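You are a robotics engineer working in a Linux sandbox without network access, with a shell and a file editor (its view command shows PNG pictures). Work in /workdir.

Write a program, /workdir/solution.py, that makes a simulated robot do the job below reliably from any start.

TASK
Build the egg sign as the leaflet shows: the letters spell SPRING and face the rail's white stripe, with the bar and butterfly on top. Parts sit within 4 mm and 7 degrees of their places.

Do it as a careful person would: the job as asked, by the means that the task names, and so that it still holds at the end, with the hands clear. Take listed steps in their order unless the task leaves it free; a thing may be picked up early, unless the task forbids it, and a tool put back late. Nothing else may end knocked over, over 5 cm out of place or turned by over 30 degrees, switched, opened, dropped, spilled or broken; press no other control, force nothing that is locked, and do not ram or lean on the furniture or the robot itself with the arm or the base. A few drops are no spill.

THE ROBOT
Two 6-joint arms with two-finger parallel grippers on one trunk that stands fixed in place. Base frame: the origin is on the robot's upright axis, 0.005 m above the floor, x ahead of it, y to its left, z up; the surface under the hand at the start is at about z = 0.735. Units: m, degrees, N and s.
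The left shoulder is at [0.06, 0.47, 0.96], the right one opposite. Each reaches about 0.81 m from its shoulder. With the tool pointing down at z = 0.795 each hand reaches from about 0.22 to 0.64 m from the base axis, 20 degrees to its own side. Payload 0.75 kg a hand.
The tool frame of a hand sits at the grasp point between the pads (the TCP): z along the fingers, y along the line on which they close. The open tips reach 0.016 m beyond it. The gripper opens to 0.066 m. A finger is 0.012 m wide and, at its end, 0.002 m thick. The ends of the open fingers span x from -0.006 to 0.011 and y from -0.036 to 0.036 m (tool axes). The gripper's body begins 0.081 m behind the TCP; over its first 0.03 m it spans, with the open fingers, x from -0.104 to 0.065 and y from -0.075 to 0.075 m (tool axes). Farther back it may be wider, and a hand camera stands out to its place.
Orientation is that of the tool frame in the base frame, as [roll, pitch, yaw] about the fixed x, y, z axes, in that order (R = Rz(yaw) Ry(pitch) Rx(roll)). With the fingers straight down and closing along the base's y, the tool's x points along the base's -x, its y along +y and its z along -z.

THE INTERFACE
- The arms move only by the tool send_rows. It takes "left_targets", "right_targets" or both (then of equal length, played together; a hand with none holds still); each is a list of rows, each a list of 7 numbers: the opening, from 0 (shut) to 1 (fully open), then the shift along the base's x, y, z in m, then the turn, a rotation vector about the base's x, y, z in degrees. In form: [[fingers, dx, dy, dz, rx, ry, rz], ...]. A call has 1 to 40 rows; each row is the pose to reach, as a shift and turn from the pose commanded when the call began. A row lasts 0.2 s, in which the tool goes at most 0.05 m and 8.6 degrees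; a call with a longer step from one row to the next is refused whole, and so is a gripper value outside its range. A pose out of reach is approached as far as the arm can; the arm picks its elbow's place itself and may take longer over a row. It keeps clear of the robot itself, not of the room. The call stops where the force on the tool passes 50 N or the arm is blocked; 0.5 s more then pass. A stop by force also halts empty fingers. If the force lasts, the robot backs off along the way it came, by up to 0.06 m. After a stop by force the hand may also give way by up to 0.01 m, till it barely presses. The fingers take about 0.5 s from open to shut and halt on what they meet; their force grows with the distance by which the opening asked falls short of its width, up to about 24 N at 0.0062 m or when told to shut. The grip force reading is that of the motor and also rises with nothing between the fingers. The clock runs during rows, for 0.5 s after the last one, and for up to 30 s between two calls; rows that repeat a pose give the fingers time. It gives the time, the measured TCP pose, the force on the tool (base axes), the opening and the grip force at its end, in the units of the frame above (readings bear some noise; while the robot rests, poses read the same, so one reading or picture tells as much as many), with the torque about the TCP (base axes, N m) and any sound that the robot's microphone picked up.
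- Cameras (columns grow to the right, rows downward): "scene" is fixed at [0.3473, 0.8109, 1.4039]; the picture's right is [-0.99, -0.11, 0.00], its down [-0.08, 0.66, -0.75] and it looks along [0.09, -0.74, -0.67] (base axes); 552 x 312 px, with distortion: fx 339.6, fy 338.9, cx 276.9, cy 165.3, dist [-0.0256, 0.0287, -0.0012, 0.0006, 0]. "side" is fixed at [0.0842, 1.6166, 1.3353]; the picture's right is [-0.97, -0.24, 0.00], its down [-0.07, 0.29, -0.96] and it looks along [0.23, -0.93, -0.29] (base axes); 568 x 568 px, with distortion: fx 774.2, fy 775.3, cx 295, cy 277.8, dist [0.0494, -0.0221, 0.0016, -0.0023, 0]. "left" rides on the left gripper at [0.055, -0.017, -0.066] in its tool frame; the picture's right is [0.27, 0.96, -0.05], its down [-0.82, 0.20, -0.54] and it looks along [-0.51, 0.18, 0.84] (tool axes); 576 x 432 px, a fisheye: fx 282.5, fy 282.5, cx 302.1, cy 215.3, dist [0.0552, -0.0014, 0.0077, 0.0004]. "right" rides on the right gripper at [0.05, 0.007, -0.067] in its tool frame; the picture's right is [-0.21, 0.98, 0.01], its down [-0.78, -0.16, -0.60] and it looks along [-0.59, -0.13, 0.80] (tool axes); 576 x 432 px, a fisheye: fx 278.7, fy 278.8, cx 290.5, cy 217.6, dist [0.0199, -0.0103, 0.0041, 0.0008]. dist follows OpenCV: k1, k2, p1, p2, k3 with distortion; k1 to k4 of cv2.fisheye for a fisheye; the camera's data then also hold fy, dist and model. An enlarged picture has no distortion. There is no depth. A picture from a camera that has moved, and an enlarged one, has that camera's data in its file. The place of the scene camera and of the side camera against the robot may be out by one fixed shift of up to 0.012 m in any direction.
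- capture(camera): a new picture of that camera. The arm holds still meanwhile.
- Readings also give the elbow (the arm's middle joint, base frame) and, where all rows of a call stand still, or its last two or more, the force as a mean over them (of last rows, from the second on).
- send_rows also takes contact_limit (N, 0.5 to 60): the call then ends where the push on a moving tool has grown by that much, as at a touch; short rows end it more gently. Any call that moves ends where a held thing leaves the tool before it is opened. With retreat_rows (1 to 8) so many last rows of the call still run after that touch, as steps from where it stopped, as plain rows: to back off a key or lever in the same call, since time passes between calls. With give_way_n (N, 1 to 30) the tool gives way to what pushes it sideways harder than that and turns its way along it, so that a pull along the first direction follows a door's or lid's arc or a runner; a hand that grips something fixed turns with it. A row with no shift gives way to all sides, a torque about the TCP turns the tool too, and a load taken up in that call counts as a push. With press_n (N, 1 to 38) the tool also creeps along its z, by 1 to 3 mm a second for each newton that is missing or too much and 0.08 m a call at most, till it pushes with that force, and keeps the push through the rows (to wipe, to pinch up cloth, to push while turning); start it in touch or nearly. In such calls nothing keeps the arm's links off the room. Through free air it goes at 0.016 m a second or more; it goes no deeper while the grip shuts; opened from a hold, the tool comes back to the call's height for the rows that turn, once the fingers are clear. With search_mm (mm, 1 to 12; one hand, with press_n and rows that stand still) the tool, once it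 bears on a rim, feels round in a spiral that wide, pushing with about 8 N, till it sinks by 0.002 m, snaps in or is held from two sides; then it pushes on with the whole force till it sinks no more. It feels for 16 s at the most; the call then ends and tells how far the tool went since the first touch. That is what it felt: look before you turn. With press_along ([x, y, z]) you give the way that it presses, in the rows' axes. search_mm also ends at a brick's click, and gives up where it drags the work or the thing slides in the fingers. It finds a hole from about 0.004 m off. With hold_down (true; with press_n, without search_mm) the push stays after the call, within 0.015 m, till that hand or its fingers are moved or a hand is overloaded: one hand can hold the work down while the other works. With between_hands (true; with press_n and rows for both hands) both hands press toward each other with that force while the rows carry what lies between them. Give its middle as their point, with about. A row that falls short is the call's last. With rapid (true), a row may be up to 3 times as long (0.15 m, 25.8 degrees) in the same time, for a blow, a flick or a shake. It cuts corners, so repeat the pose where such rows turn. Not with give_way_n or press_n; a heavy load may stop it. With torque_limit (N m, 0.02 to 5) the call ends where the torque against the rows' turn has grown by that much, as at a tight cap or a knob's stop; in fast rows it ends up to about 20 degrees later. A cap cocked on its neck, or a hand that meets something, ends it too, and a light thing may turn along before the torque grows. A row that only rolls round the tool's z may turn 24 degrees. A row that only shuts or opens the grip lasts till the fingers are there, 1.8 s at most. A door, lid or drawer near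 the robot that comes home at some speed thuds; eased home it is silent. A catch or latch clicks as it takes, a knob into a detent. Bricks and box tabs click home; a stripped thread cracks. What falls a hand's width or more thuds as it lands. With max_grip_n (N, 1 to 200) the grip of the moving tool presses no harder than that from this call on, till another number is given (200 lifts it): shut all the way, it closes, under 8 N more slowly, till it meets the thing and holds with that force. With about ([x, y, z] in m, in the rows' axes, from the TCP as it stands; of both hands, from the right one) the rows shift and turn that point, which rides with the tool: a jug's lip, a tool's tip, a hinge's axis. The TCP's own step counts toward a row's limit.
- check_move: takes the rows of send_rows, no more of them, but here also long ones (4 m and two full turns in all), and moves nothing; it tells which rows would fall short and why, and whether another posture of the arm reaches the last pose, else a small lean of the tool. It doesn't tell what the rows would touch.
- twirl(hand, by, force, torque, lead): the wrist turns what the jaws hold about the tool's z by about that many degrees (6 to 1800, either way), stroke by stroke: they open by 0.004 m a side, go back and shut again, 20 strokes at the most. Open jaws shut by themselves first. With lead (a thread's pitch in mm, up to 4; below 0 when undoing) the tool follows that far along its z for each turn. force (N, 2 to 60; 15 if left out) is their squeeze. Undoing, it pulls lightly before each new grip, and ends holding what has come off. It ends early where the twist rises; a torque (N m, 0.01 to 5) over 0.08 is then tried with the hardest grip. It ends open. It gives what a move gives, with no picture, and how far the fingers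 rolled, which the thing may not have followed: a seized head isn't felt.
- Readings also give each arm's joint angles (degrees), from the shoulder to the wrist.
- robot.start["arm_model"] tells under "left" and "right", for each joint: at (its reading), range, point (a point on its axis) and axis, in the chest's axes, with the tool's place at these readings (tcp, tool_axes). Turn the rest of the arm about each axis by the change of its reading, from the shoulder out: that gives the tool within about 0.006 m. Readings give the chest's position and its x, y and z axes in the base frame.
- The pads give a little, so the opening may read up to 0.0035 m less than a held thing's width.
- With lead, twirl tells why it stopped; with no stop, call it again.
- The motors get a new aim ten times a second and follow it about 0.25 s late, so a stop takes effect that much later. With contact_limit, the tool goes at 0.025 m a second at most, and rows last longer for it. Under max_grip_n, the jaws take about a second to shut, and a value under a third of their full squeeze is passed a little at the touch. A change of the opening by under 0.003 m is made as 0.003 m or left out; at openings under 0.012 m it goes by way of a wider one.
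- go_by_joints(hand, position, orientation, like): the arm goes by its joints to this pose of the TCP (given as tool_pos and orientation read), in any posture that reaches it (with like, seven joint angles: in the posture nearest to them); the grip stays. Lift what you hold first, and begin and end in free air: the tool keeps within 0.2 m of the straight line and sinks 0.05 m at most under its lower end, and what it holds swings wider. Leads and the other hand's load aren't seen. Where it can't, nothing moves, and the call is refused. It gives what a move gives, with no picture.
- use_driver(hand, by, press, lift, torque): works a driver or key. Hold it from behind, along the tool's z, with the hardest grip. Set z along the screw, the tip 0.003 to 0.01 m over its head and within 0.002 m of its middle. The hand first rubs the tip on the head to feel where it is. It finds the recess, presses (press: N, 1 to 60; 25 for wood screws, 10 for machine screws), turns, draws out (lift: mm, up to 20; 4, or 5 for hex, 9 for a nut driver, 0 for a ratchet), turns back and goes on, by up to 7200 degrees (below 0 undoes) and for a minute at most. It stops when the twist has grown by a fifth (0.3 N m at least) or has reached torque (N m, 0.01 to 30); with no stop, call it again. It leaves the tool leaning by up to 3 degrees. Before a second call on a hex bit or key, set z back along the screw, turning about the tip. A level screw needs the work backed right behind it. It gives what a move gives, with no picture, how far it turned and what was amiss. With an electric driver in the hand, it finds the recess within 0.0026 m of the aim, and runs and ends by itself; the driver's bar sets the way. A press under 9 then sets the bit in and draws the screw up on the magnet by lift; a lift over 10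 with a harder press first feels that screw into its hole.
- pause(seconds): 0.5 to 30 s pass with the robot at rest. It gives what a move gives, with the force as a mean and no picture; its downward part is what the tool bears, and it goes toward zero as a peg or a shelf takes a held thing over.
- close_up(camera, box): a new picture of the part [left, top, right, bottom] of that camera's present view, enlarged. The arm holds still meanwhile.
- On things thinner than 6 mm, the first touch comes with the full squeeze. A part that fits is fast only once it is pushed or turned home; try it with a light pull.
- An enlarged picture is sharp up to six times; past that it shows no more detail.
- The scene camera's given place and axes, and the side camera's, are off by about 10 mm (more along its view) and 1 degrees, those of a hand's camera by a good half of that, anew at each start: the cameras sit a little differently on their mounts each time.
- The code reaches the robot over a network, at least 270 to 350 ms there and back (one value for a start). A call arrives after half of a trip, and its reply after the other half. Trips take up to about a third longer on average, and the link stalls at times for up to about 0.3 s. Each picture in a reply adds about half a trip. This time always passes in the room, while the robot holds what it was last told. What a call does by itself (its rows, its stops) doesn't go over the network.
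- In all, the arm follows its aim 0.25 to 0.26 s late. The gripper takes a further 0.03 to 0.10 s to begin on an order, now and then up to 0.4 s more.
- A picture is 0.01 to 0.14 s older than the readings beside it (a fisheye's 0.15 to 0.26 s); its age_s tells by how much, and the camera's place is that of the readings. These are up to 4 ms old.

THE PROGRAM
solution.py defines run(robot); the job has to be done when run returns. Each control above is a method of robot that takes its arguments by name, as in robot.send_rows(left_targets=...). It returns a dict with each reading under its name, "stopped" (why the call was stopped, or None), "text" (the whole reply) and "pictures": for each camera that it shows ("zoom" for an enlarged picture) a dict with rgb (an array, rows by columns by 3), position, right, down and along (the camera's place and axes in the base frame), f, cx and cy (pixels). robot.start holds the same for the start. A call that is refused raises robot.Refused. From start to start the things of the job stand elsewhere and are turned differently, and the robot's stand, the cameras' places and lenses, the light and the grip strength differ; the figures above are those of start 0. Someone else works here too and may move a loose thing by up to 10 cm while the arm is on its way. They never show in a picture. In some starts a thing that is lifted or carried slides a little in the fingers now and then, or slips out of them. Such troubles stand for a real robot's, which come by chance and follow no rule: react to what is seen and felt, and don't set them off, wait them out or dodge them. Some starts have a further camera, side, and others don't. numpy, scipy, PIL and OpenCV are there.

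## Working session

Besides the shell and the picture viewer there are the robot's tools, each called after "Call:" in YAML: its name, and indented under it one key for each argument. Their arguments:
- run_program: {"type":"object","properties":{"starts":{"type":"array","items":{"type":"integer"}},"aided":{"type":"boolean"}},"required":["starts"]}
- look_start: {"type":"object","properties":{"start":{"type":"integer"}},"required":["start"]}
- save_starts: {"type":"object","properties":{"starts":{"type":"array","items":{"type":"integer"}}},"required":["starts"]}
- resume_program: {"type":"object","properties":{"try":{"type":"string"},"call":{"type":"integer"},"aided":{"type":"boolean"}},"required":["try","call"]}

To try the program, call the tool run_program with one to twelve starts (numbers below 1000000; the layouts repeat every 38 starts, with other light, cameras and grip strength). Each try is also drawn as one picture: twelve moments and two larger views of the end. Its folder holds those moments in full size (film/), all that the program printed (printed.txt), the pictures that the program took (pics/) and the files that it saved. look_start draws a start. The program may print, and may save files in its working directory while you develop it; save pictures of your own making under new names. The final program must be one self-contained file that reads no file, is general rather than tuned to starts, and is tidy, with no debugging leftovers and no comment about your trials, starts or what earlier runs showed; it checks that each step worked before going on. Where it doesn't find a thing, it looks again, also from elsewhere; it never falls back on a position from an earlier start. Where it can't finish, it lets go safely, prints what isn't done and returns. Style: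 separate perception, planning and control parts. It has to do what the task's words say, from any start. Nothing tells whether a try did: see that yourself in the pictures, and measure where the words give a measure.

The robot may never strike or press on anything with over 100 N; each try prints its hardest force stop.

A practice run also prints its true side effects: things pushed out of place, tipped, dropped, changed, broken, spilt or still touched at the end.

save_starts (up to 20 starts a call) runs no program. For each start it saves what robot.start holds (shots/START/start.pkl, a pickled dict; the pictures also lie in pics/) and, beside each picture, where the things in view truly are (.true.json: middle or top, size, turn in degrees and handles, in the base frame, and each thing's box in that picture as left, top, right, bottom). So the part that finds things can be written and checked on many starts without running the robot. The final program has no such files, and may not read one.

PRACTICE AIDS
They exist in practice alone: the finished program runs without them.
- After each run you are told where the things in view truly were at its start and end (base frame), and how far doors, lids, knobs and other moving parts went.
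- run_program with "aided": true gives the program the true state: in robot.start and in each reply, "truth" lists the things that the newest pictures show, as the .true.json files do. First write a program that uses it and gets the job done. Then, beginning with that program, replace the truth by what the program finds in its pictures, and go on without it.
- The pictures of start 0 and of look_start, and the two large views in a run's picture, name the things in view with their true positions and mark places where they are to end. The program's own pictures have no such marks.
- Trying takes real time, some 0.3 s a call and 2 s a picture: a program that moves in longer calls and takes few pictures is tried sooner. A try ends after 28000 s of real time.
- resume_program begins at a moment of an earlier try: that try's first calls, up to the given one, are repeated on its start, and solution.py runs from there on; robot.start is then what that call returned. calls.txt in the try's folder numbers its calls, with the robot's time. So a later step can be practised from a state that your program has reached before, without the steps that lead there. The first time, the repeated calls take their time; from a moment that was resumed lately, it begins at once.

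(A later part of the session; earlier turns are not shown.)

View /workdir/dev/m.png

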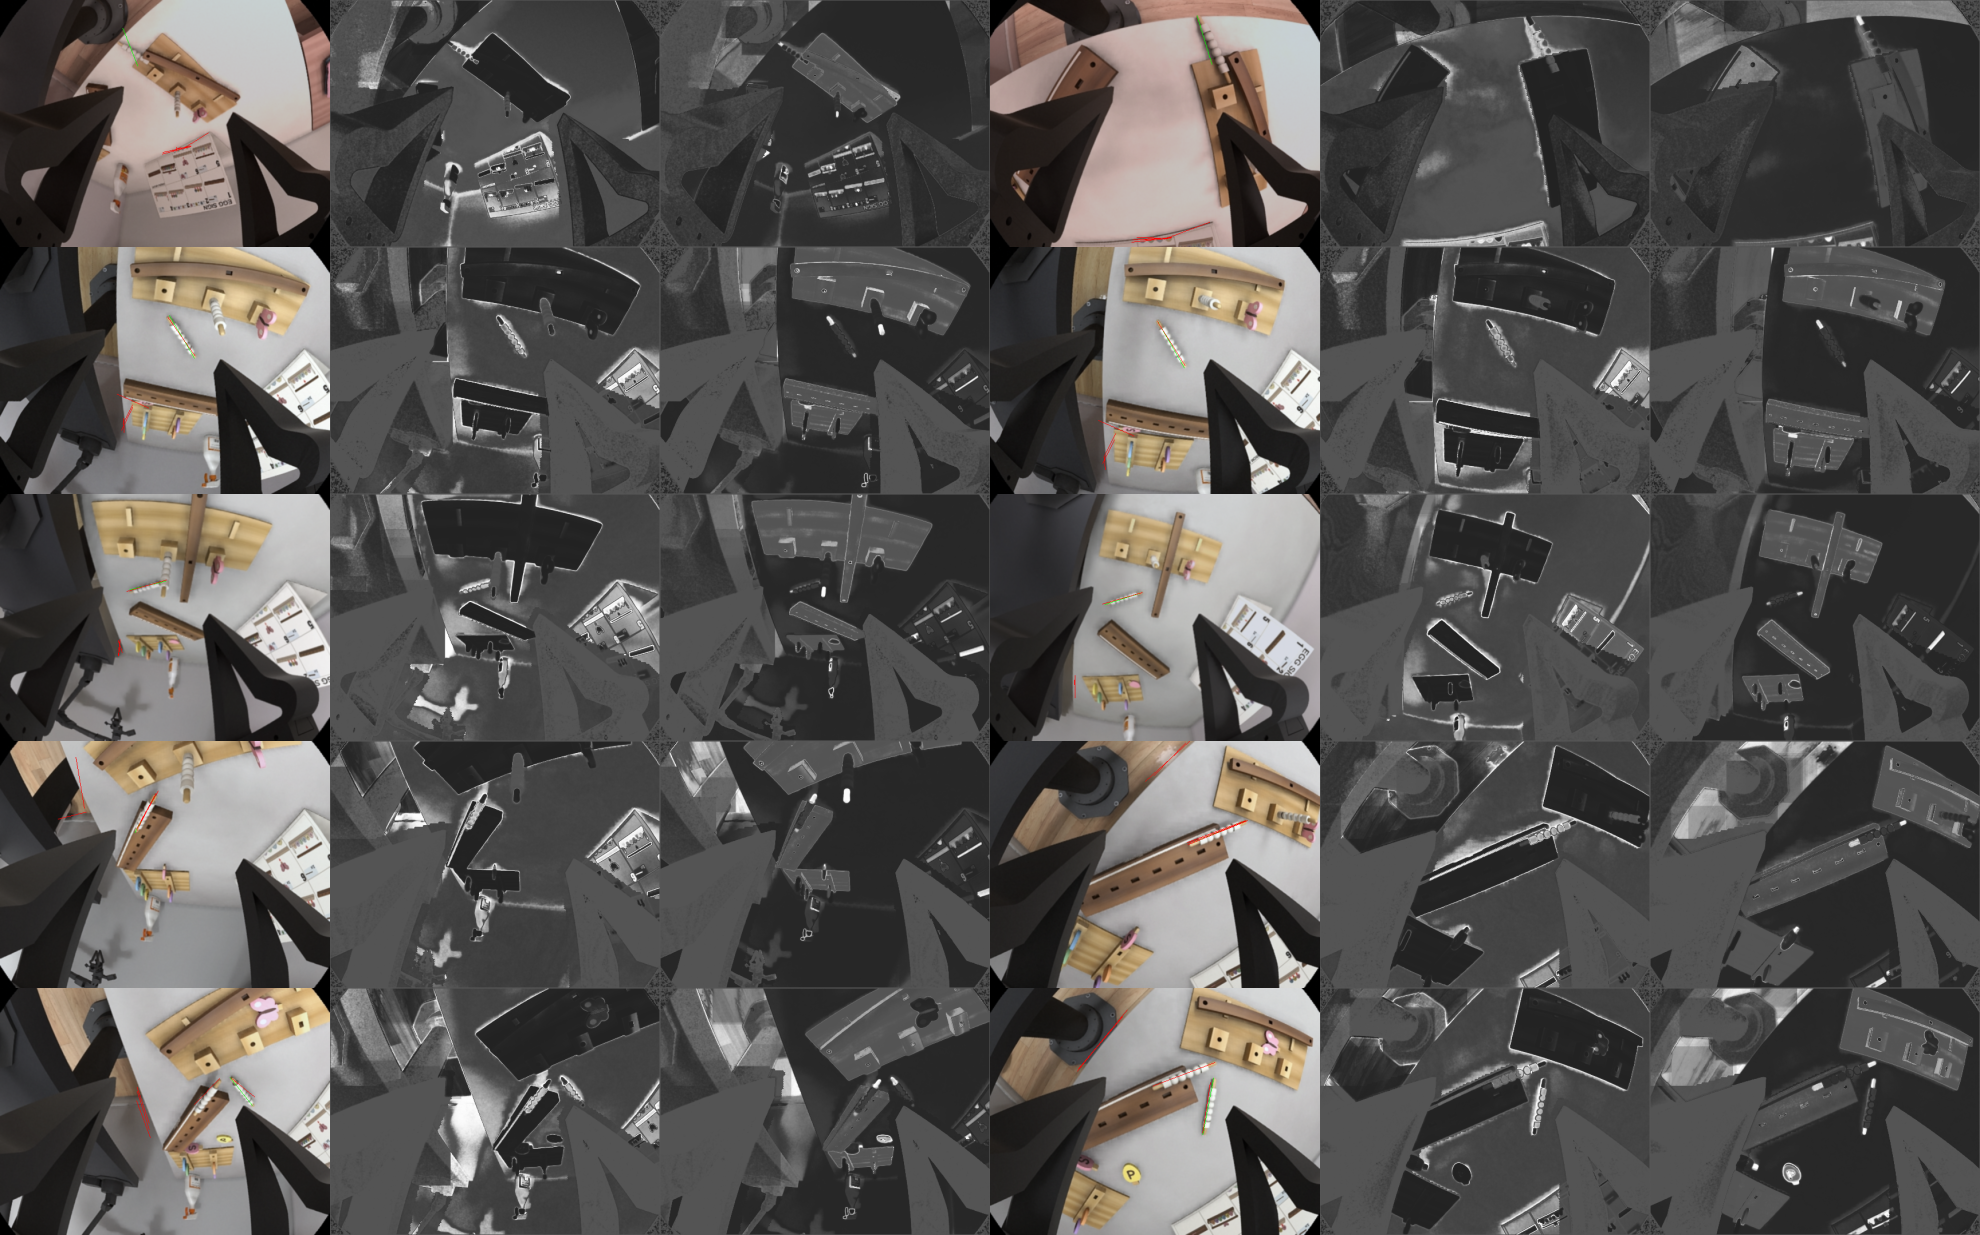

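```bash
cd /workdir; cat src/g_plan.py; cat dev/main3.py
```

```text
# ====================================================================== planning: grasps and slides

# Costs: of taking a part anew, of a hold that lacks a little room or reach, and of one that isn't worth a try.
REGRASP = 4.0
UNWORKABLE = 20.0
HOPELESS = 45.0


@dataclass(eq=False)
class Grasp:
    """A way to hold a body: the tool's pose in the body's frame, the width between the pads, how far the fingers
    open to take it or leave it, and how awkward it is."""
    pose: np.ndarray
    width: float
    opening: float
    cost: float = 0.0


def pinches(body, point, width, headings, leans, cost=0.0, spare=16 * MM, short=0.0, roll=0):
    """Grasps at a point of the drawing, or short of it. The first of the leans is the best. Angles are in degrees."""
    return [Grasp(shift(*(np.array(point) * body.mm)) @ tool_down(heading * DEG, lean * DEG, roll * DEG)
                  @ shift(*(-PAD - Z * short)), width * body.mm, min(width * body.mm + spare, FULL_OPENING),
                  cost + ((abs(lean) - leans[0]) / 45) ** 2)
            for heading in headings for lean in leans]


@dataclass(eq=False)
class Step:
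    """A part and the seat where it belongs.
    depth   how far it sinks in          tips    the points that go in first, in its own frame
    search  how widely it feels round    grasps  how it can be held
    alike   turns that leave it alike    stops   seats where it can be set down to be taken anew
    loose   turns that the closing fingers may give it"""
    part: Body
    seat: Seat
    depth: float
    tips: np.ndarray
    search: float
    grasps: list
    alike: np.ndarray
    stops: tuple = ()
    loose: tuple = (np.eye(4),)

    def __post_init__(self):
        self.done = False
        self.seats = [self.seat, *self.stops] + [self.part.parent] * (self.part.carrier is not None and not self.stops)

    @property
    def mouths(self):
        return carry(self.seat.pose, self.tips + Z * self.depth)

    @property
    def held_tip(self):
        """The middle of the tips, in the frame of the tool that holds the part."""
        return carry(self.part.state, self.tips.mean(0))

    def errors(self):
        """How far each tip is from home, in the seat's axes, and by what angle the part is turned."""
        places = inverse(self.seat.pose) @ self.part.pose @ self.alike
        angles = norm(rotation_vector(places) * (1, 1, len(self.alike) < 3))
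        nearest = angles.argmin()
        return carry(places[nearest], self.tips) - self.tips, angles[nearest]

    @property
    def entered(self):
        offsets = self.errors()[0]
        return offsets[:, 2].max() < self.depth - 2.5 * MM and norm(offsets[:, :2]).max() < 4 * MM

    def check(self):
        """Notes whether the part is home. Once it was, it takes a clear miss to undo that."""
        offsets, angle = self.errors()
        miss = max(norm(offsets / (3.5 * MM, 3.5 * MM, 2.5 * MM)).max(), angle / (6 * DEG))
        self.done = self.part.parent is self.seat and miss < (2 if self.done else 1)
        return self.done


def egg_step(egg, seat, stops):
    by_faces = pinches(egg, (0, 0, 38), 8, (0, 180), (10, 0, 20, 30, 40, 50))
    by_faces += pinches(egg, (0, 0, 27), 8, (0, 180), (45, 37, 55), 1.5, short=17 * MM)
    by_edges = pinches(egg, (0, 0, 22), 42.5, (90, -90), (35, 50), 2, 14 * MM)
    lying = pinches(egg, (0, 0, 21), 42.5, (90, -90), (90, -90, 70, -70, 110, -110), 2, 14 * MM, 4.5 * MM)
    return Step(egg, seat, 14 * egg.mm, np.array([(0, 0, -14)]) * egg.mm, 1.5 * MM, by_faces + by_edges + lying,
                turns(1), stops)


def spindle_step(spindle, seat):
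    by_top = pinches(spindle, (0, 0, SPINDLE_HEIGHT - 7), 16, [0], (20, 5, 35, 45, 55, 65))
    by_middle = pinches(spindle, (0, 0, SPINDLE_HEIGHT / 2), 16, [0], (90, -90, 65, 45), 2, short=1 * MM)
    upside_down = shift(z=SPINDLE_HEIGHT * spindle.mm) @ turn(X * np.pi)
    return Step(spindle, seat, PEG * spindle.mm, np.array([(0, 0, -PEG)]) * spindle.mm, 0.8 * MM, by_top + by_middle,
                np.concatenate([turns(24), upside_down @ turns(24)]))


def bar_step(bar, seat):
    grasps = [grasp for x in (0, 20, 40)
              for grasp in pinches(bar, (-x, 0, 0), 24, [0], (0, 12, 24, 36), x / 30, short=3 * MM)]
    for x, (roll, width, short) in itertools.product((-26, 26), ((90, 14, 4), (-90, 14, 4), (180, 24, 3))):
        grasps += pinches(bar, (x, 0, 0), width, [0], (0, 15, 30), 1, 22 * MM, short * MM, roll)
    tips = box((-HOLE_X, HOLE_X), [0], [-BAR_SIZE[2] / 2]) * bar.mm
    return Step(bar, seat, PEG * bar.mm, tips, 1.0 * MM, grasps, turns(2),
                loose=tuple(turn(X * angle * DEG) for angle in (0, 10, -10, 20, -20)))


def butterfly_step(butterfly, seat):
    by_faces = pinches(butterfly, (0, 0, 25), 8, [0], (10, 0, 20, 30, 40))
    by_edges = pinches(butterfly, (0, 0, 36), 57.4, [90], (20, 35, 50), 2.5)
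    lying = pinches(butterfly, (0, 0, 12), 44, [90], (90, -90, 70, -70, 110, -110), 2, 14 * MM, 4.5 * MM)
    return Step(butterfly, seat, 10 * butterfly.mm, np.array([(0, 0, -10)]) * butterfly.mm, 1.2 * MM,
                by_faces + by_edges + lying, turns(2))


def leaflet_steps(world):
    rail, top = world.rail, RAIL_SIZE[2]
    slots = [Seat(rail, (x, 0, top)) for x in SLOT_XS]
    stops = (*slots, *(Seat(world.letter_board, place) for place in EGG_SEATS))
    return [*(egg_step(egg, slot, stops) for egg, slot in zip(world.eggs, slots)),
            *(spindle_step(spindle, Seat(rail, (x, 0, top))) for spindle, x in zip(world.spindles, (-HOLE_X, HOLE_X))),
            bar_step(world.bar, Seat(rail, (0, 0, top + SPINDLE_HEIGHT + BAR_SIZE[2] / 2))),
            butterfly_step(world.butterfly, Seat(world.bar, (0, 0, BAR_SIZE[2] / 2)))]


@dataclass(eq=False)
class Hold:
    """An arm with a grasp, on a body that is thought of as turned by `spin`."""
    arm: Arm
    grasp: Grasp
    spin: np.ndarray
    cost: float = 0.0

    def tool(self, where):
        return where @ self.spin @ self.grasp.pose

    def over(self, step, height):
        """The tool's pose that has the part, as it now sits in the fingers, so high over home."""
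        return step.seat.pose @ shift(z=height) @ self.spin @ inverse(step.part.state)


def cheapest(costs):
    return np.unravel_index(costs.argmin(), costs.shape)


def reach_costs(arm, tools, lift=0.0):
    spare = np.minimum(arm.spare_reach(tools), arm.spare_reach(shift(z=lift) @ tools)) if lift else arm.spare_reach(tools)
    return np.where(spare > 6 * MM, (np.maximum(0.03 - spare, 0) / 0.024) ** 2, UNWORKABLE + 150 * (6 * MM - spare))


def room_costs(room):
    return np.where(room > 1 * MM, (np.maximum(0.008 - room, 0) / 0.007) ** 2, UNWORKABLE + 3000 * (1 * MM - room))


def rim(body, spacing=0.02):
    """Points round a body's footprint, in its own frame."""
    corners = body.shape.corners[:, :2] * body.mm
    hull = corners[ConvexHull(corners).vertices]
    sides = [np.linspace(a, b, int(norm(b - a) / spacing) + 1, endpoint=False) for a, b in zip(hull, np.roll(hull, -1, 0))]
    return level(np.vstack(sides), 4 * MM)


def stand_in(body, where):
    return Body(body.name, body.shape, body.scale, where)


def trailed(body, point, pull, count=6):
    """The poses through which a lying body trails behind a point of it that is pulled."""
    where, centre, places = body.pose, body.corners.mean(0), []
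    for _ in range(count):
        lever = point - centre
        swing = np.cross(lever, pull / count)[2] / (1.4 * lever @ lever + 0.02 ** 2)
        move = shift(*(point + pull / count)) @ turn(Z * swing) @ shift(*-point)
        where, point, centre = move @ where, carry(move, point), carry(move, centre)
        places.append(where)
    return np.array(places)


class Planner:
    """Chooses arms and grasps, and where to slide the rail so that the arms can reach."""

    def __init__(self, world, room, arms):
        self.world, self.room, self.arms = world, room, arms

    # ---- grasps

    def hand_costs(self, arm, tools, grasps, obstacles):
        """How tight it is for the hand at poses given as (..., grasp, 4, 4)."""
        costs = np.zeros(tools.shape[:-2])
        openings = np.array([grasp.opening for grasp in grasps])
        for opening in set(openings):
            some = tools[..., openings == opening, :, :]
            centres, radii = arm_balls(arm, some.reshape(-1, 4, 4), hand_balls(arm, opening))
            tips = radii < 4 * MM
            radii = np.where(tips, -3 * MM, radii)
            room = np.minimum(gaps(centres, radii, obstacles), self.room.table_gaps(centres, radii))
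            clutter = np.minimum(self.room.clutter_gaps(centres, radii) - 0.03, 0)
            costs[..., openings == opening] = (room_costs(room) + np.minimum((clutter / 0.04) ** 2, 3)).reshape(some.shape[:-2])
        return costs

    @staticmethod
    def tools(step, where):
        """The tool's poses, (like turn, grasp, 4, 4), with the part at this pose."""
        return where @ step.alike[:, None] @ np.array([grasp.pose for grasp in step.grasps])

    def holding_costs(self, step, where):
        """What it costs to hold the step's part at this pose, as (arm, like turn, grasp)."""
        tools = self.tools(step, where)
        obstacles = [body for body in self.world.known if body is not step.part] + [self.room.trunk]
        return np.array([self.hand_costs(arm, tools, step.grasps, obstacles) + reach_costs(arm, tools, step.depth + 8 * MM)
                         for arm in self.arms]) + [grasp.cost / 2 for grasp in step.grasps]

    def taking_costs(self, step, where):
        """What it costs to take the part at this pose, as (arm, turn, grasp), and these turns."""
        spins = np.concatenate([turned @ step.alike for turned in step.loose])
        extra = np.repeat(norm(rotation_vector(np.array(step.loose))) / (12 * DEG), len(step.alike)) ** 2
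        return self.holding_costs(replace(step, alike=spins), where) + extra[:, None], spins

    def detours(self, step):
        """The steps that would set the part down at a free stop."""
        return [replace(step, seat=seat, alike=spin[None]) for seat in step.stops for spin in turns(2)
                if self.world.occupant(seat) in (None, step.part)]

    def costs_to_go(self, step, regrasps):
        """What it costs to bring the part home from each hold, as (arm, grasp), taking it anew so often at most."""
        costs = put = self.holding_costs(step, step.seat.pose).min(1)
        for _ in range(regrasps):
            swaps = self.swap_costs(step, self.arms[0], tuple(step.grasps)).min(1)
            stops = [self.holding_costs(detour, detour.seat.pose).min(1) for detour in self.detours(step)]
            costs = np.min([put, [(swaps + costs[1]).min(1), (swaps.T + costs[0]).min(1)],
                            *(there + REGRASP + (there + costs).min() for there in stops)], axis=0)
        return costs

    def first_hold(self, step):
        take, spins = self.taking_costs(step, step.part.pose)
        total = take + self.costs_to_go(step, 0)[:, None]
        if total.min() > REGRASP:
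            total = take + self.costs_to_go(step, 2)[:, None]
        arm, spin, grasp = cheapest(total)
        return Hold(self.arms[arm], step.grasps[grasp], spins[spin], total.min())

    def next_hold(self, step, arm):
        """What is to be done with the part in this hand, as a step and a hold: by this hand over the seat of the
        step or of a detour, or by the other hand, which is then to take it over."""
        side = self.arms.index(arm)
        now = Grasp(inverse(step.part.state), arm.opening, min(arm.opening + 16 * MM, FULL_OPENING))

        def putting(leg, later=0.0):
            costs = self.holding_costs(replace(leg, grasps=[now]), leg.seat.pose)[side, :, 0] + later
            return leg, Hold(arm, now, leg.alike[costs.argmin()], costs.min())

        options = [putting(step)]
        if options[0][1].cost > REGRASP:
            to_go = self.costs_to_go(step, 1)
            options += [putting(detour, REGRASP + (self.holding_costs(detour, detour.seat.pose).min(1) + to_go).min())
                        for detour in self.detours(step)]
            total = self.swap_costs(step, arm, (now,))[0] + to_go[1 - side]
            spin, grasp = cheapest(total)
            options.append((step, Hold(arm.other, step.grasps[grasp], step.alike[spin], total.min())))
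        return min(options, key=lambda option: option[1].cost)

    def bare_spot(self, arm):
        """The tool's pose that has the held part just over the table, as flat and as far from other things as can be."""
        part = arm.held
        turned = np.array([tool_down(heading * DEG, lean * DEG) for heading in range(0, 360, 30) for lean in (0, 20, 40)])
        corners = carry_each(turned @ part.state, part.shape.corners * part.mm)
        turned[:, :2, 3] = -corners[..., :2].mean(1)
        turned[:, 2, 3] = self.world.height + 4 * MM - np.minimum(corners[..., 2].min(1), -0.02)
        spots = GRID[::6, ::6][beyond(self.room.desk, GRID[::6, ::6]) < -0.03]
        tools = np.concatenate([shift(*spot) @ turned for spot in spots])
        centres, radii = arm_balls(arm, tools, np.vstack([hand_balls(arm, FULL_OPENING), part_balls(part, part.state)]))
        room = gaps(centres, radii, [body for body in self.world.known if body is not part] + [self.room.trunk])
        height = carry_each(tools @ part.state, part.shape.core * part.mm)[..., 2].mean(1)
        return tools[(self.posture_costs(arm, tools) + room_costs(room / 5) + 30 * height).argmin()]

    # ---- changing hands

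    def meetings(self, giver, giving, taking, spots):
        """Poses in the air for a part that two tools hold, (..., pose, 4, 4), such that each comes from its own side."""
        across = unit(taking[..., :3, 2] - giving[..., :3, 2] + (1e-4, 2e-4, 3e-4)) * giver.sign
        up = unit(np.cross(across, (0.31, 0.53, 0.79)))
        frames = poses(np.stack([np.cross(across, up), across, up], -1), (giving + taking)[..., :3, 3] / 2)
        places = [shift(x, y, self.world.height + height) @ turn(Y * angle * DEG)
                  for x, y, height in spots for angle in range(0, 360, 20)]
        return np.array(places) @ inverse(frames)[..., None, :, :]

    @staticmethod
    def posture_costs(arm, tools):
        """A wrist that is nearly straight or near a stop is hard to steer."""
        q, limits = arm.kinematics.solve(tools)[0], arm.kinematics
        margin = np.minimum(q - limits.low, limits.high - q)[..., 3:].min(-1)
        return reach_costs(arm, tools) + 3 * np.maximum(1 - margin / (35 * DEG), 0) ** 2 + (q[..., 3] / (150 * DEG)) ** 4

    @functools.lru_cache(maxsize=None)
    def swap_costs(self, step, giver, grasps):
        """What it costs to hand the part over from each of these grasps, as (given, like turn, taken)."""
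        giving = np.array([grasp.pose for grasp in grasps])
        taking = self.tools(step, np.eye(4))
        theirs = np.array([hand_balls(giver.other, grasp.opening) for grasp in step.grasps])
        centres = carry_each(taking, theirs[..., :3])
        costs = np.full((len(grasps), *taking.shape[:2]), 5 * UNWORKABLE)
        for given, grasp in enumerate(grasps):
            ours = np.vstack([hand_balls(giver, opening) for opening in (grasp.width, grasp.opening)])
            distances = (cdist(centres.reshape(-1, 3), carry(grasp.pose, ours[:, :3])) - ours[:, 3]).min(1)
            room = (distances.reshape(centres.shape[:-1]) - theirs[..., 3]).min(-1)
            some = room > 5 * MM
            places = self.meetings(giver, giving[given], taking[some], [(0.4, 0, 0.25)])
            postures = (self.posture_costs(giver, places @ giving[given])
                        + self.posture_costs(giver.other, places @ taking[some][:, None]))
            costs[given][some] = REGRASP + postures.min(1) + np.maximum(2 - room[some] / (8 * MM), 0)
        awkward = np.array([grasp.cost for grasp in grasps])[:, None, None] + [grasp.cost for grasp in step.grasps]
        return costs + awkward / 4

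    def meeting(self, part, hold):
        """Where the part is to be held for the other hand to take it."""
        giver, giving, taking = hold.arm.other, inverse(part.state), hold.tool(np.eye(4))
        places = self.meetings(giver, giving, taking, box((0.34, 0.4, 0.46), (-0.08, 0, 0.08), (0.14, 0.2, 0.26, 0.33)))
        costs = 3 * places[:, 2, 3] + 20 * np.maximum(beyond(self.room.desk, places[:, :3, 3]) + 0.06, 0)
        for arm, tool in ((giver, giving), (hold.arm, taking)):
            for tools in (places @ tool, places @ tool @ shift(z=-0.06)):
                centres, radii = arm_balls(arm, tools, self.room.balls(arm))
                costs = costs + self.posture_costs(arm, tools) + room_costs(self.room.fixed_gaps(centres, radii, part) - 0.02)
        return places[costs.argmin()]

    # ---- drawing things nearer

    def drag(self, step):
        """How a fingertip best draws a lying part nearer, as the arm, the tool's pose and the pull; None if it can't."""
        part, world = step.part, self.world
        obstacles = [body for body in world.known if body is not part]
        balls = part_balls(part, np.eye(4))
        points = carry(part.pose, step.tips * X) if part is world.bar else part.corners.mean(0)[None]
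        points[:, 2] = world.height + 2 * balls[0, 3]
        fingertip = Grasp(shift(*-FINGERTIP), 0, 0)
        snug = min(gaps(carry_each(part.pose[None], balls[:, :3]), balls[:, 3], obstacles)[0], 0) - 2 * MM
        best, best_cost = None, self.taking_costs(step, part.pose)[0].min() - 1
        for arm, point in itertools.product(self.arms, points):
            outward = np.arctan2(*(point - arm.kinematics.shoulder)[1::-1])
            tools = np.array([shift(*point) @ tool_down(outward + aside * DEG, lean * DEG) @ spin @ fingertip.pose
                              for aside in (0, -25, 25) for lean in (10, 20, 30, 40, 48) for spin in turns(2)])
            for bearing, distance in itertools.product((-60, -30, 0, 30, 60), (0.03, 0.05, 0.08, 0.11, 0.14)):
                pull = -distance * about_z(outward + bearing * DEG)[:, 0]
                ways = np.array([shift(*(pull * share)) @ tools for share in (0, 0.5, 1)])
                pressing = (reach_costs(arm, ways, 0.03) + self.hand_costs(arm, ways[:, :, None], [fingertip], obstacles)[..., 0]).max(0)
                places = trailed(part, point, pull)
                if (pressing.min() < UNWORKABLE and beyond(self.room.desk, places[-1, :3, 3]) < 0.05
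                        and gaps(carry_each(places, balls[:, :3]), balls[:, 3], obstacles).min() > snug):
                    cost = pressing.min() / 2 + self.taking_costs(step, places[-1])[0].min() + 5 * distance
                    if cost < best_cost:
                        best, best_cost = (arm, tools[pressing.argmin()], pull), cost
        return best

    def prospects(self, steps, moves):
        """What each step would cost after each of these moves of the rail, as (step, move)."""
        rail, done, result = self.world.rail, {}, []
        for step in steps:
            goal = Seat(done.get(step.seat.body, step.seat.body), step.seat.place).pose
            sign = [*done.values(), *(body for body in self.world.group(rail) if body is not step.part and body not in done)]
            tools = self.tools(step, goal)
            take = self.taking_costs(step, step.part.pose)[0].min(1)
            put = np.stack([(self.hand_costs(arm, tools, step.grasps, sign)
                             + reach_costs(arm, moves[:, None, None] @ tools, step.depth + 8 * MM)).min(1)
                            for arm in self.arms], 1) + [grasp.cost / 2 for grasp in step.grasps]
            result.append(np.minimum((take + put).min((1, 2)), take.min() + put.min((1, 2)) + 1.5 * REGRASP))
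            done[step.part] = stand_in(step.part, goal)
        return np.array(result)

    def handles(self):
        """The rail is too wide for the gripper, so it is held by the wall between an empty slot and its side."""
        rail = self.world.rail
        width, top = (RAIL_SIZE[1] - SLOT_SIZE[1]) / 2, RAIL_SIZE[2]
        return [grasp for x in SLOT_XS if self.world.occupant(Seat(rail, (x, 0, top))) is None for side in (-1, 1)
                for grasp in pinches(rail, (x, side * (RAIL_SIZE[1] - width) / 2, top + 1), width, (0, 180),
                                     (0, 15, 30, 40), abs(x) / 200, 5 * MM)]

    def crowding(self, places):
        """How far the rail at these poses would lack room from other things or stand out over the known table."""
        world = self.world
        points = carry_each(places, rim(world.rail))
        lack = np.maximum(beyond(self.room.desk, points).max(-1) - 0.03, beyond(self.room.desk, places[..., :3, 3]) + 0.03)
        for body in world.known + [self.room.trunk]:
            if body is not world.rail and body.parent in (world.table, None):
                lack = np.maximum(lack, 0.015 - beyond(ConvexHull(body.corners[:, :2]).equations, points).min(-1))
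        return lack

    def slide(self, steps):
        """The rail's best slide for the steps to come, as the hold on it and its goal; None if none helps."""
        rail = self.world.rail
        now = rail.pose
        if self.prospects(steps, np.eye(4)[None]).max() < REGRASP:
            return None
        offsets = box(np.arange(-0.32, 0.13, 0.02), np.arange(-0.32, 0.33, 0.02), np.arange(-120, 121, 10) * DEG)

        def places(some, share=1.0):
            return poses(about_z(some[:, 2] * share) @ now[:3, :3], now[:3, 3] + level(some[:, :2] * share, 0))

        at_first = max(self.crowding(now[None])[0], 0)
        for share in np.linspace(1, 0.1, 10):
            offsets = offsets[self.crowding(places(offsets, share)) < 1 * MM + (at_first + 5 * MM) * (share < 1)]
        handles = self.handles()
        if not len(offsets) or not handles:
            return None
        held = np.array([handle.pose for handle in handles])
        obstacles = [body for body in self.world.known if body is not rail] + [self.room.trunk]
        holding = np.array([self.hand_costs(arm, now @ held, handles, obstacles) + reach_costs(arm, now @ held, 0.02)
                            + np.max([reach_costs(arm, places(offsets, share)[:, None] @ held) for share in (0.3, 0.6, 1)], 0)
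                            for arm in self.arms]) + [handle.cost for handle in handles]
        possible = holding.min((0, 2)) < UNWORKABLE
        if not possible.any():
            return None
        offsets, holding = offsets[possible], holding[:, possible]
        costs = self.prospects(steps, np.concatenate([places(offsets) @ inverse(now), np.eye(4)[None]])).sum(0)
        gains = costs[-1] - costs[:-1] - holding.min((0, 2)) - 3 * norm(offsets[:, :2]) - 1.5 * np.abs(offsets[:, 2])
        best = gains.argmax()
        arm, handle = cheapest(holding[:, best])
        return (Hold(self.arms[arm], handles[handle], np.eye(4)), places(offsets[[best]])[0]) if gains[best] > 3 else None

# dev: lets each small part fall somewhere on its way and records the views of the search
import sys; sys.path.insert(0,'/workdir/dev')
from rec import *
def drop(b,step,rng):
    arm=b.holder; hold=b.planner.next_hold(step,arm)[1]
    goal=hold.over(step,step.depth+.012)@shift(z=-.03)
    way=np.r_[[arm.true_angles()],b.room.route(arm,goal)[0]]; L=np.r_[0,np.cumsum(sweep(way)+1e-6)]; u=rng.random()*L[-1]
    arm.glide([*way[1:][L[1:]<u],np.array([np.interp(u,L,c) for c in way.T])])
    log('drop',at=step.part.position.round(3))
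    arm.set_fingers(arm.opening+.008); arm.set_fingers(FULL_OPENING); b.note_lost(step.part); arm.held=None
def run(robot):
    r=Recorder(robot); STATE['r']=r; b=Builder(r); b.survey(); rng=np.random.default_rng(int(r.start['left_tool_pos'][0]*1e4))
    s=b.planner.slide(b.steps); s and b.slide_rail(*s)
    for k in [0,6,9,1,7,3,5,2]:
        step=b.steps[k]
        try:
            b.take(step,b.planner.first_hold(step)); drop(b,step,rng)
            centre=np.r_[step.part.position[:2],b.world.height+.03]; arm=b.free_arms(centre)[0]; b.park(arm.other)
            outward=unit((centre-arm.kinematics.shoulder)*(1,1,0)); region=centre+box((-.1,0,.1),(-.1,0,.1),[0]); views=[]
            for side in (-1,1,0):
                b.watch(arm,region,outward*abs(side)+side*np.cross(Z,outward)-2*Z); views+=b.look([arm],[])
            checkpoint(b,step,views,dict(r.truth))
        except b.troubles as e: log('TROUBLE %s'%e); b.attempt(b.regroup)
```

```bash
cd /workdir; sed -n '/^class Arm/,$p' src/c_control.py
```

```text
class Arm:
    """Moves one arm. Goals are true poses: `errors` holds each joint's offset and sag against its reading,
    which perception estimates."""

    def __init__(self, robot, side):
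        start = robot.start
        self.robot, self.side = robot, side
        self.sign = 1 if side == 'left' else -1
        chest = pose(np.transpose(start['chest axes']), start['chest position'])
        self.kinematics = Kinematics(start['arm_model'][side], chest)
        self.errors = Numbers(np.zeros(12))
        self.mount = Frame(inverse(self.read_pose(start)) @ camera_pose(start['pictures'][side]))
        self.tool = Frame()
        self.angles = self.joint_readings = self.opening = None
        self.take_reading(start)
        self.command = self.angles
        self.fingers = min(self.opening / FULL_OPENING, 1.0)
        self.command_known = False
        self.friction = Friction()
        self.heading = np.zeros(6)
        self.other = None
        self.held = None

    # ---- readings

    def read_pose(self, reply):
        rotation = Rotation.from_euler('xyz', reply[self.side + '_orientation'], degrees=True)
        return pose(rotation.as_matrix(), reply[self.side + '_tool_pos'])

    def take_reading(self, reply):
        self.angles = self.kinematics.solve(self.read_pose(reply))[0]
        self.joint_readings = list(reply[self.side + '_joint angles'])
        self.opening = reply[self.side + '_opening']
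        self.tool.parent = Stance(self)

    @property
    def stance(self):
        return self.tool.parent

    def load(self, q):
        """The pull of gravity on each joint, as a share of its greatest."""
        elbow, wrist, tool = self.kinematics.links(q)
        origins = np.array([wrist, self.kinematics.shoulder, elbow, wrist, wrist, wrist])
        moments = -np.cross(self.kinematics.axes(q), wrist + 0.08 * tool[:3, 2] - origins)[:, 2]
        return moments / [1, 0.6, 0.38, 0.08, 0.08, 1]

    def true_angles(self):
        return self.angles + self.errors.state[:6] + self.errors.state[6:] * self.stance.load

    def as_read(self, true):
        read = true - self.errors.state[:6]
        return read - self.errors.state[6:] * self.load(read)

    def spare_reach(self, tool):
        """How much farther the arm could stretch at these true poses; negative where they can't be had."""
        q, spare = self.kinematics.solve(tool)
        q = q - self.errors.state[:6]
        inside = ((q > self.kinematics.low + 3 * DEG) & (q < self.kinematics.high - 3 * DEG)).all(-1)
        return np.where(inside | (spare < 2 * MM), spare - 2 * MM, -1.0)

    # ---- rows

    def synchronise(self):
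        """Rows count from the commanded pose, which can't be read; a move by joints, in free air, sets it."""
        command = self.angles - self.friction.lag(self.stance.load, np.zeros(6))
        tool = self.kinematics.tool(command)
        orientation = Rotation.from_matrix(tool[:3, :3]).as_euler('xyz', degrees=True)
        self.take_reading(self.robot.go_by_joints(hand=self.side, position=tool[:3, 3].tolist(),
                                                  orientation=orientation.tolist(), like=self.joint_readings))
        self.command, self.command_known = command, True

    def send(self, commands, fingers=None):
        """Plays joint commands, one to a row."""
        self.fingers = self.fingers if fingers is None else float(np.clip(fingers, 0, 1))
        commands = np.clip(commands, np.maximum(self.kinematics.low, [-9, -9, 6 * DEG, -9, -9, -9]),
                           self.kinematics.high - 0.5 * DEG)
        points = np.r_[[self.command], commands]
        tools = self.kinematics.tool(points)
        sizes = [max(norm(step[:3]) / 0.046, norm(step[3:]) / (8 * DEG)) for step in map(difference, tools[1:], tools)]
        commands = np.vstack([np.linspace(a, b, int(size) + 2)[1:] for a, b, size in zip(points, commands, sizes)])
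        while len(commands):
            origin = self.kinematics.tool(self.command)
            steps = np.array([difference(T, origin) for T in self.kinematics.tool(commands[:40])])
            count = int(np.argmax(np.r_[norm(steps[:, 3:]) > 140 * DEG, True]))
            rows = np.c_[np.full(count, self.fingers), steps[:count, :3], steps[:count, 3:] / DEG]
            reply = self.robot.send_rows(**{self.side + '_targets': rows.tolist()})
            self.command, commands = commands[count - 1], commands[count:]
            self.take_reading(reply)
            self.command_known &= 'out of reach' not in reply['text']
            if reply['stopped'] or np.abs(self.command - self.angles).max() > 12 * DEG:
                self.command, self.command_known = self.angles, False
                raise Trouble('the %s arm was stopped: %s' % (self.side, reply['stopped'] or 'it fell short'))

    def follow(self, path, free=True, shake=0.0):
        """Leads the joints' readings along a path, with the friction made up for. Moves in free air teach it."""
        commands, farthest = [], self.angles
        heading, lag = np.zeros(6), self.angles - self.command
        for q in path:
            turns = (np.abs(q - farthest) > 0.03 * DEG) & (np.sign(q - farthest) != heading)
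            heading = np.where(turns, np.sign(q - farthest), heading)
            farthest = np.where((q - farthest) * heading > 0, q, farthest)
            lag = np.where(heading == 0, lag, self.friction.lag(self.load(q), heading))
            commands.append(q - lag)
        travel = np.abs(path[-1] - self.angles)
        self.send(np.array(commands) + shake)
        if free:
            self.friction.learn(self.stance.load, heading, self.angles - self.command, travel)
        self.heading = np.where(heading == 0, self.heading, heading)

    def glide(self, waypoints, speed=1.0, free=True):
        """Goes through waypoints, given as true joint angles, easing in and out."""
        points = np.array([self.angles] + [self.as_read(q) for q in waypoints])
        tools = self.kinematics.tool(points)
        steps = np.array([difference(b, a) for a, b in zip(tools, tools[1:])])
        work = np.max([norm(steps[:, :3]) / (0.035 * speed), norm(steps[:, 3:]) / (7 * DEG * min(2 * speed, 1)),
                       np.abs(np.diff(points, axis=0)).max(1) / (9 * DEG)], axis=0)
        work = np.r_[0, np.cumsum(work + 1e-6)]
        ramp = int(np.clip(2 + 1.5 * np.sqrt(work[-1]), 2, 5))
        count = int(np.ceil(work[-1])) + ramp
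        pace = np.minimum(np.minimum(np.arange(1, count + 1) / 3, (np.arange(count, 0, -1) / (ramp + 1)) ** 1.5), 1)
        while pace.sum() < work[-1]:
            pace = np.insert(pace, pace.argmax(), 1)
        done = np.cumsum(pace) / pace.sum() * work[-1]
        self.follow(np.array([np.interp(done, work, column) for column in points.T]).T, free)

    # ---- moves of the tool

    def joint_path(self, tools):
        q, spare = self.kinematics.solve(np.array(tools))
        if spare.min() < 0 or np.abs(np.diff(np.r_[[self.true_angles()], q], axis=0)).max() > 60 * DEG:
            raise Trouble('the %s arm cannot reach there' % self.side)
        return q

    def move_straight(self, *goals, speed=0.3, free=True):
        tools = [self.tool.pose]
        for goal in goals:
            start = tools[-1]
            step = difference(goal, start)
            count = int(max(norm(step[:3]) / (8 * MM), norm(step[3:]) / (4 * DEG))) + 1
            tools += [between(start, goal, k / count) for k in range(1, count + 1)]
        self.glide(self.joint_path(tools[1:]), speed, free)

    def wiggle(self, goal, point, radius, rows=12):
        """Brings a point of the tool frame over its goal and presses it down there, circling by the wrist."""
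        start = self.tool.pose
        rise = self.miss(goal, point)[2]
        shares = np.arange(1, rows + 1) / rows
        tools = [shift(z=rise * share) @ between(start, shift(z=-rise) @ goal, min(4 * share, 1)) for share in shares]
        phases = np.arange(rows) * 2 * np.pi / 5
        circles = radius * np.c_[np.cos(phases), np.sin(phases)] * np.minimum(3 * (1 - shares), 1)[:, None]
        wrist = self.effects(point)[[0, 1, 5], 3:] * [[1], [1], [0.15]]
        shake = np.c_[np.zeros((rows, 3)), circles @ np.linalg.pinv(wrist, 0.05)[:, :2].T]
        self.follow([self.as_read(q) for q in self.joint_path(tools)], False, shake)

    def miss(self, goal, point):
        """How far a point of the tool frame and the tool's turn are from where the goal has them."""
        return np.r_[carry(goal, point) - carry(self.tool.pose, point), difference(goal, self.tool.pose)[3:]]

    def effects(self, point):
        """How a point of the tool frame and the tool's turn change with each joint."""
        q = self.true_angles()
        elbow, wrist, tool = self.kinematics.links(q)
        axes = self.kinematics.axes(q)
        origins = np.array([self.kinematics.shoulder] * 2 + [elbow] + [wrist] * 3)
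        return np.c_[np.cross(axes, carry(tool, point) - origins), axes].T

    def settle(self, goal, point, mm, degrees, tries):
        """Corrects the pose until the point is within these tolerances of its goal."""
        for _ in range(tries):
            if (np.abs(self.miss(goal, point)) < spreads(mm, degrees)).all():
                break
            step = self.as_read(self.joint_path([goal])[0]) - self.angles
            self.follow([self.angles + step * share for share in (0.5, 0.9, 1)])

    def relax(self):
        """Takes the push out of the arm where it stands."""
        ends = np.sort([self.friction.lag(self.stance.load, np.full(6, side)) for side in (-0.6, 0.6)], axis=0)
        self.send(np.linspace(self.command, self.angles - np.clip(self.angles - self.command, *ends), 3)[1:])

    def set_fingers(self, opening):
        self.send(np.array([self.command] * 3), opening / FULL_OPENING)
```

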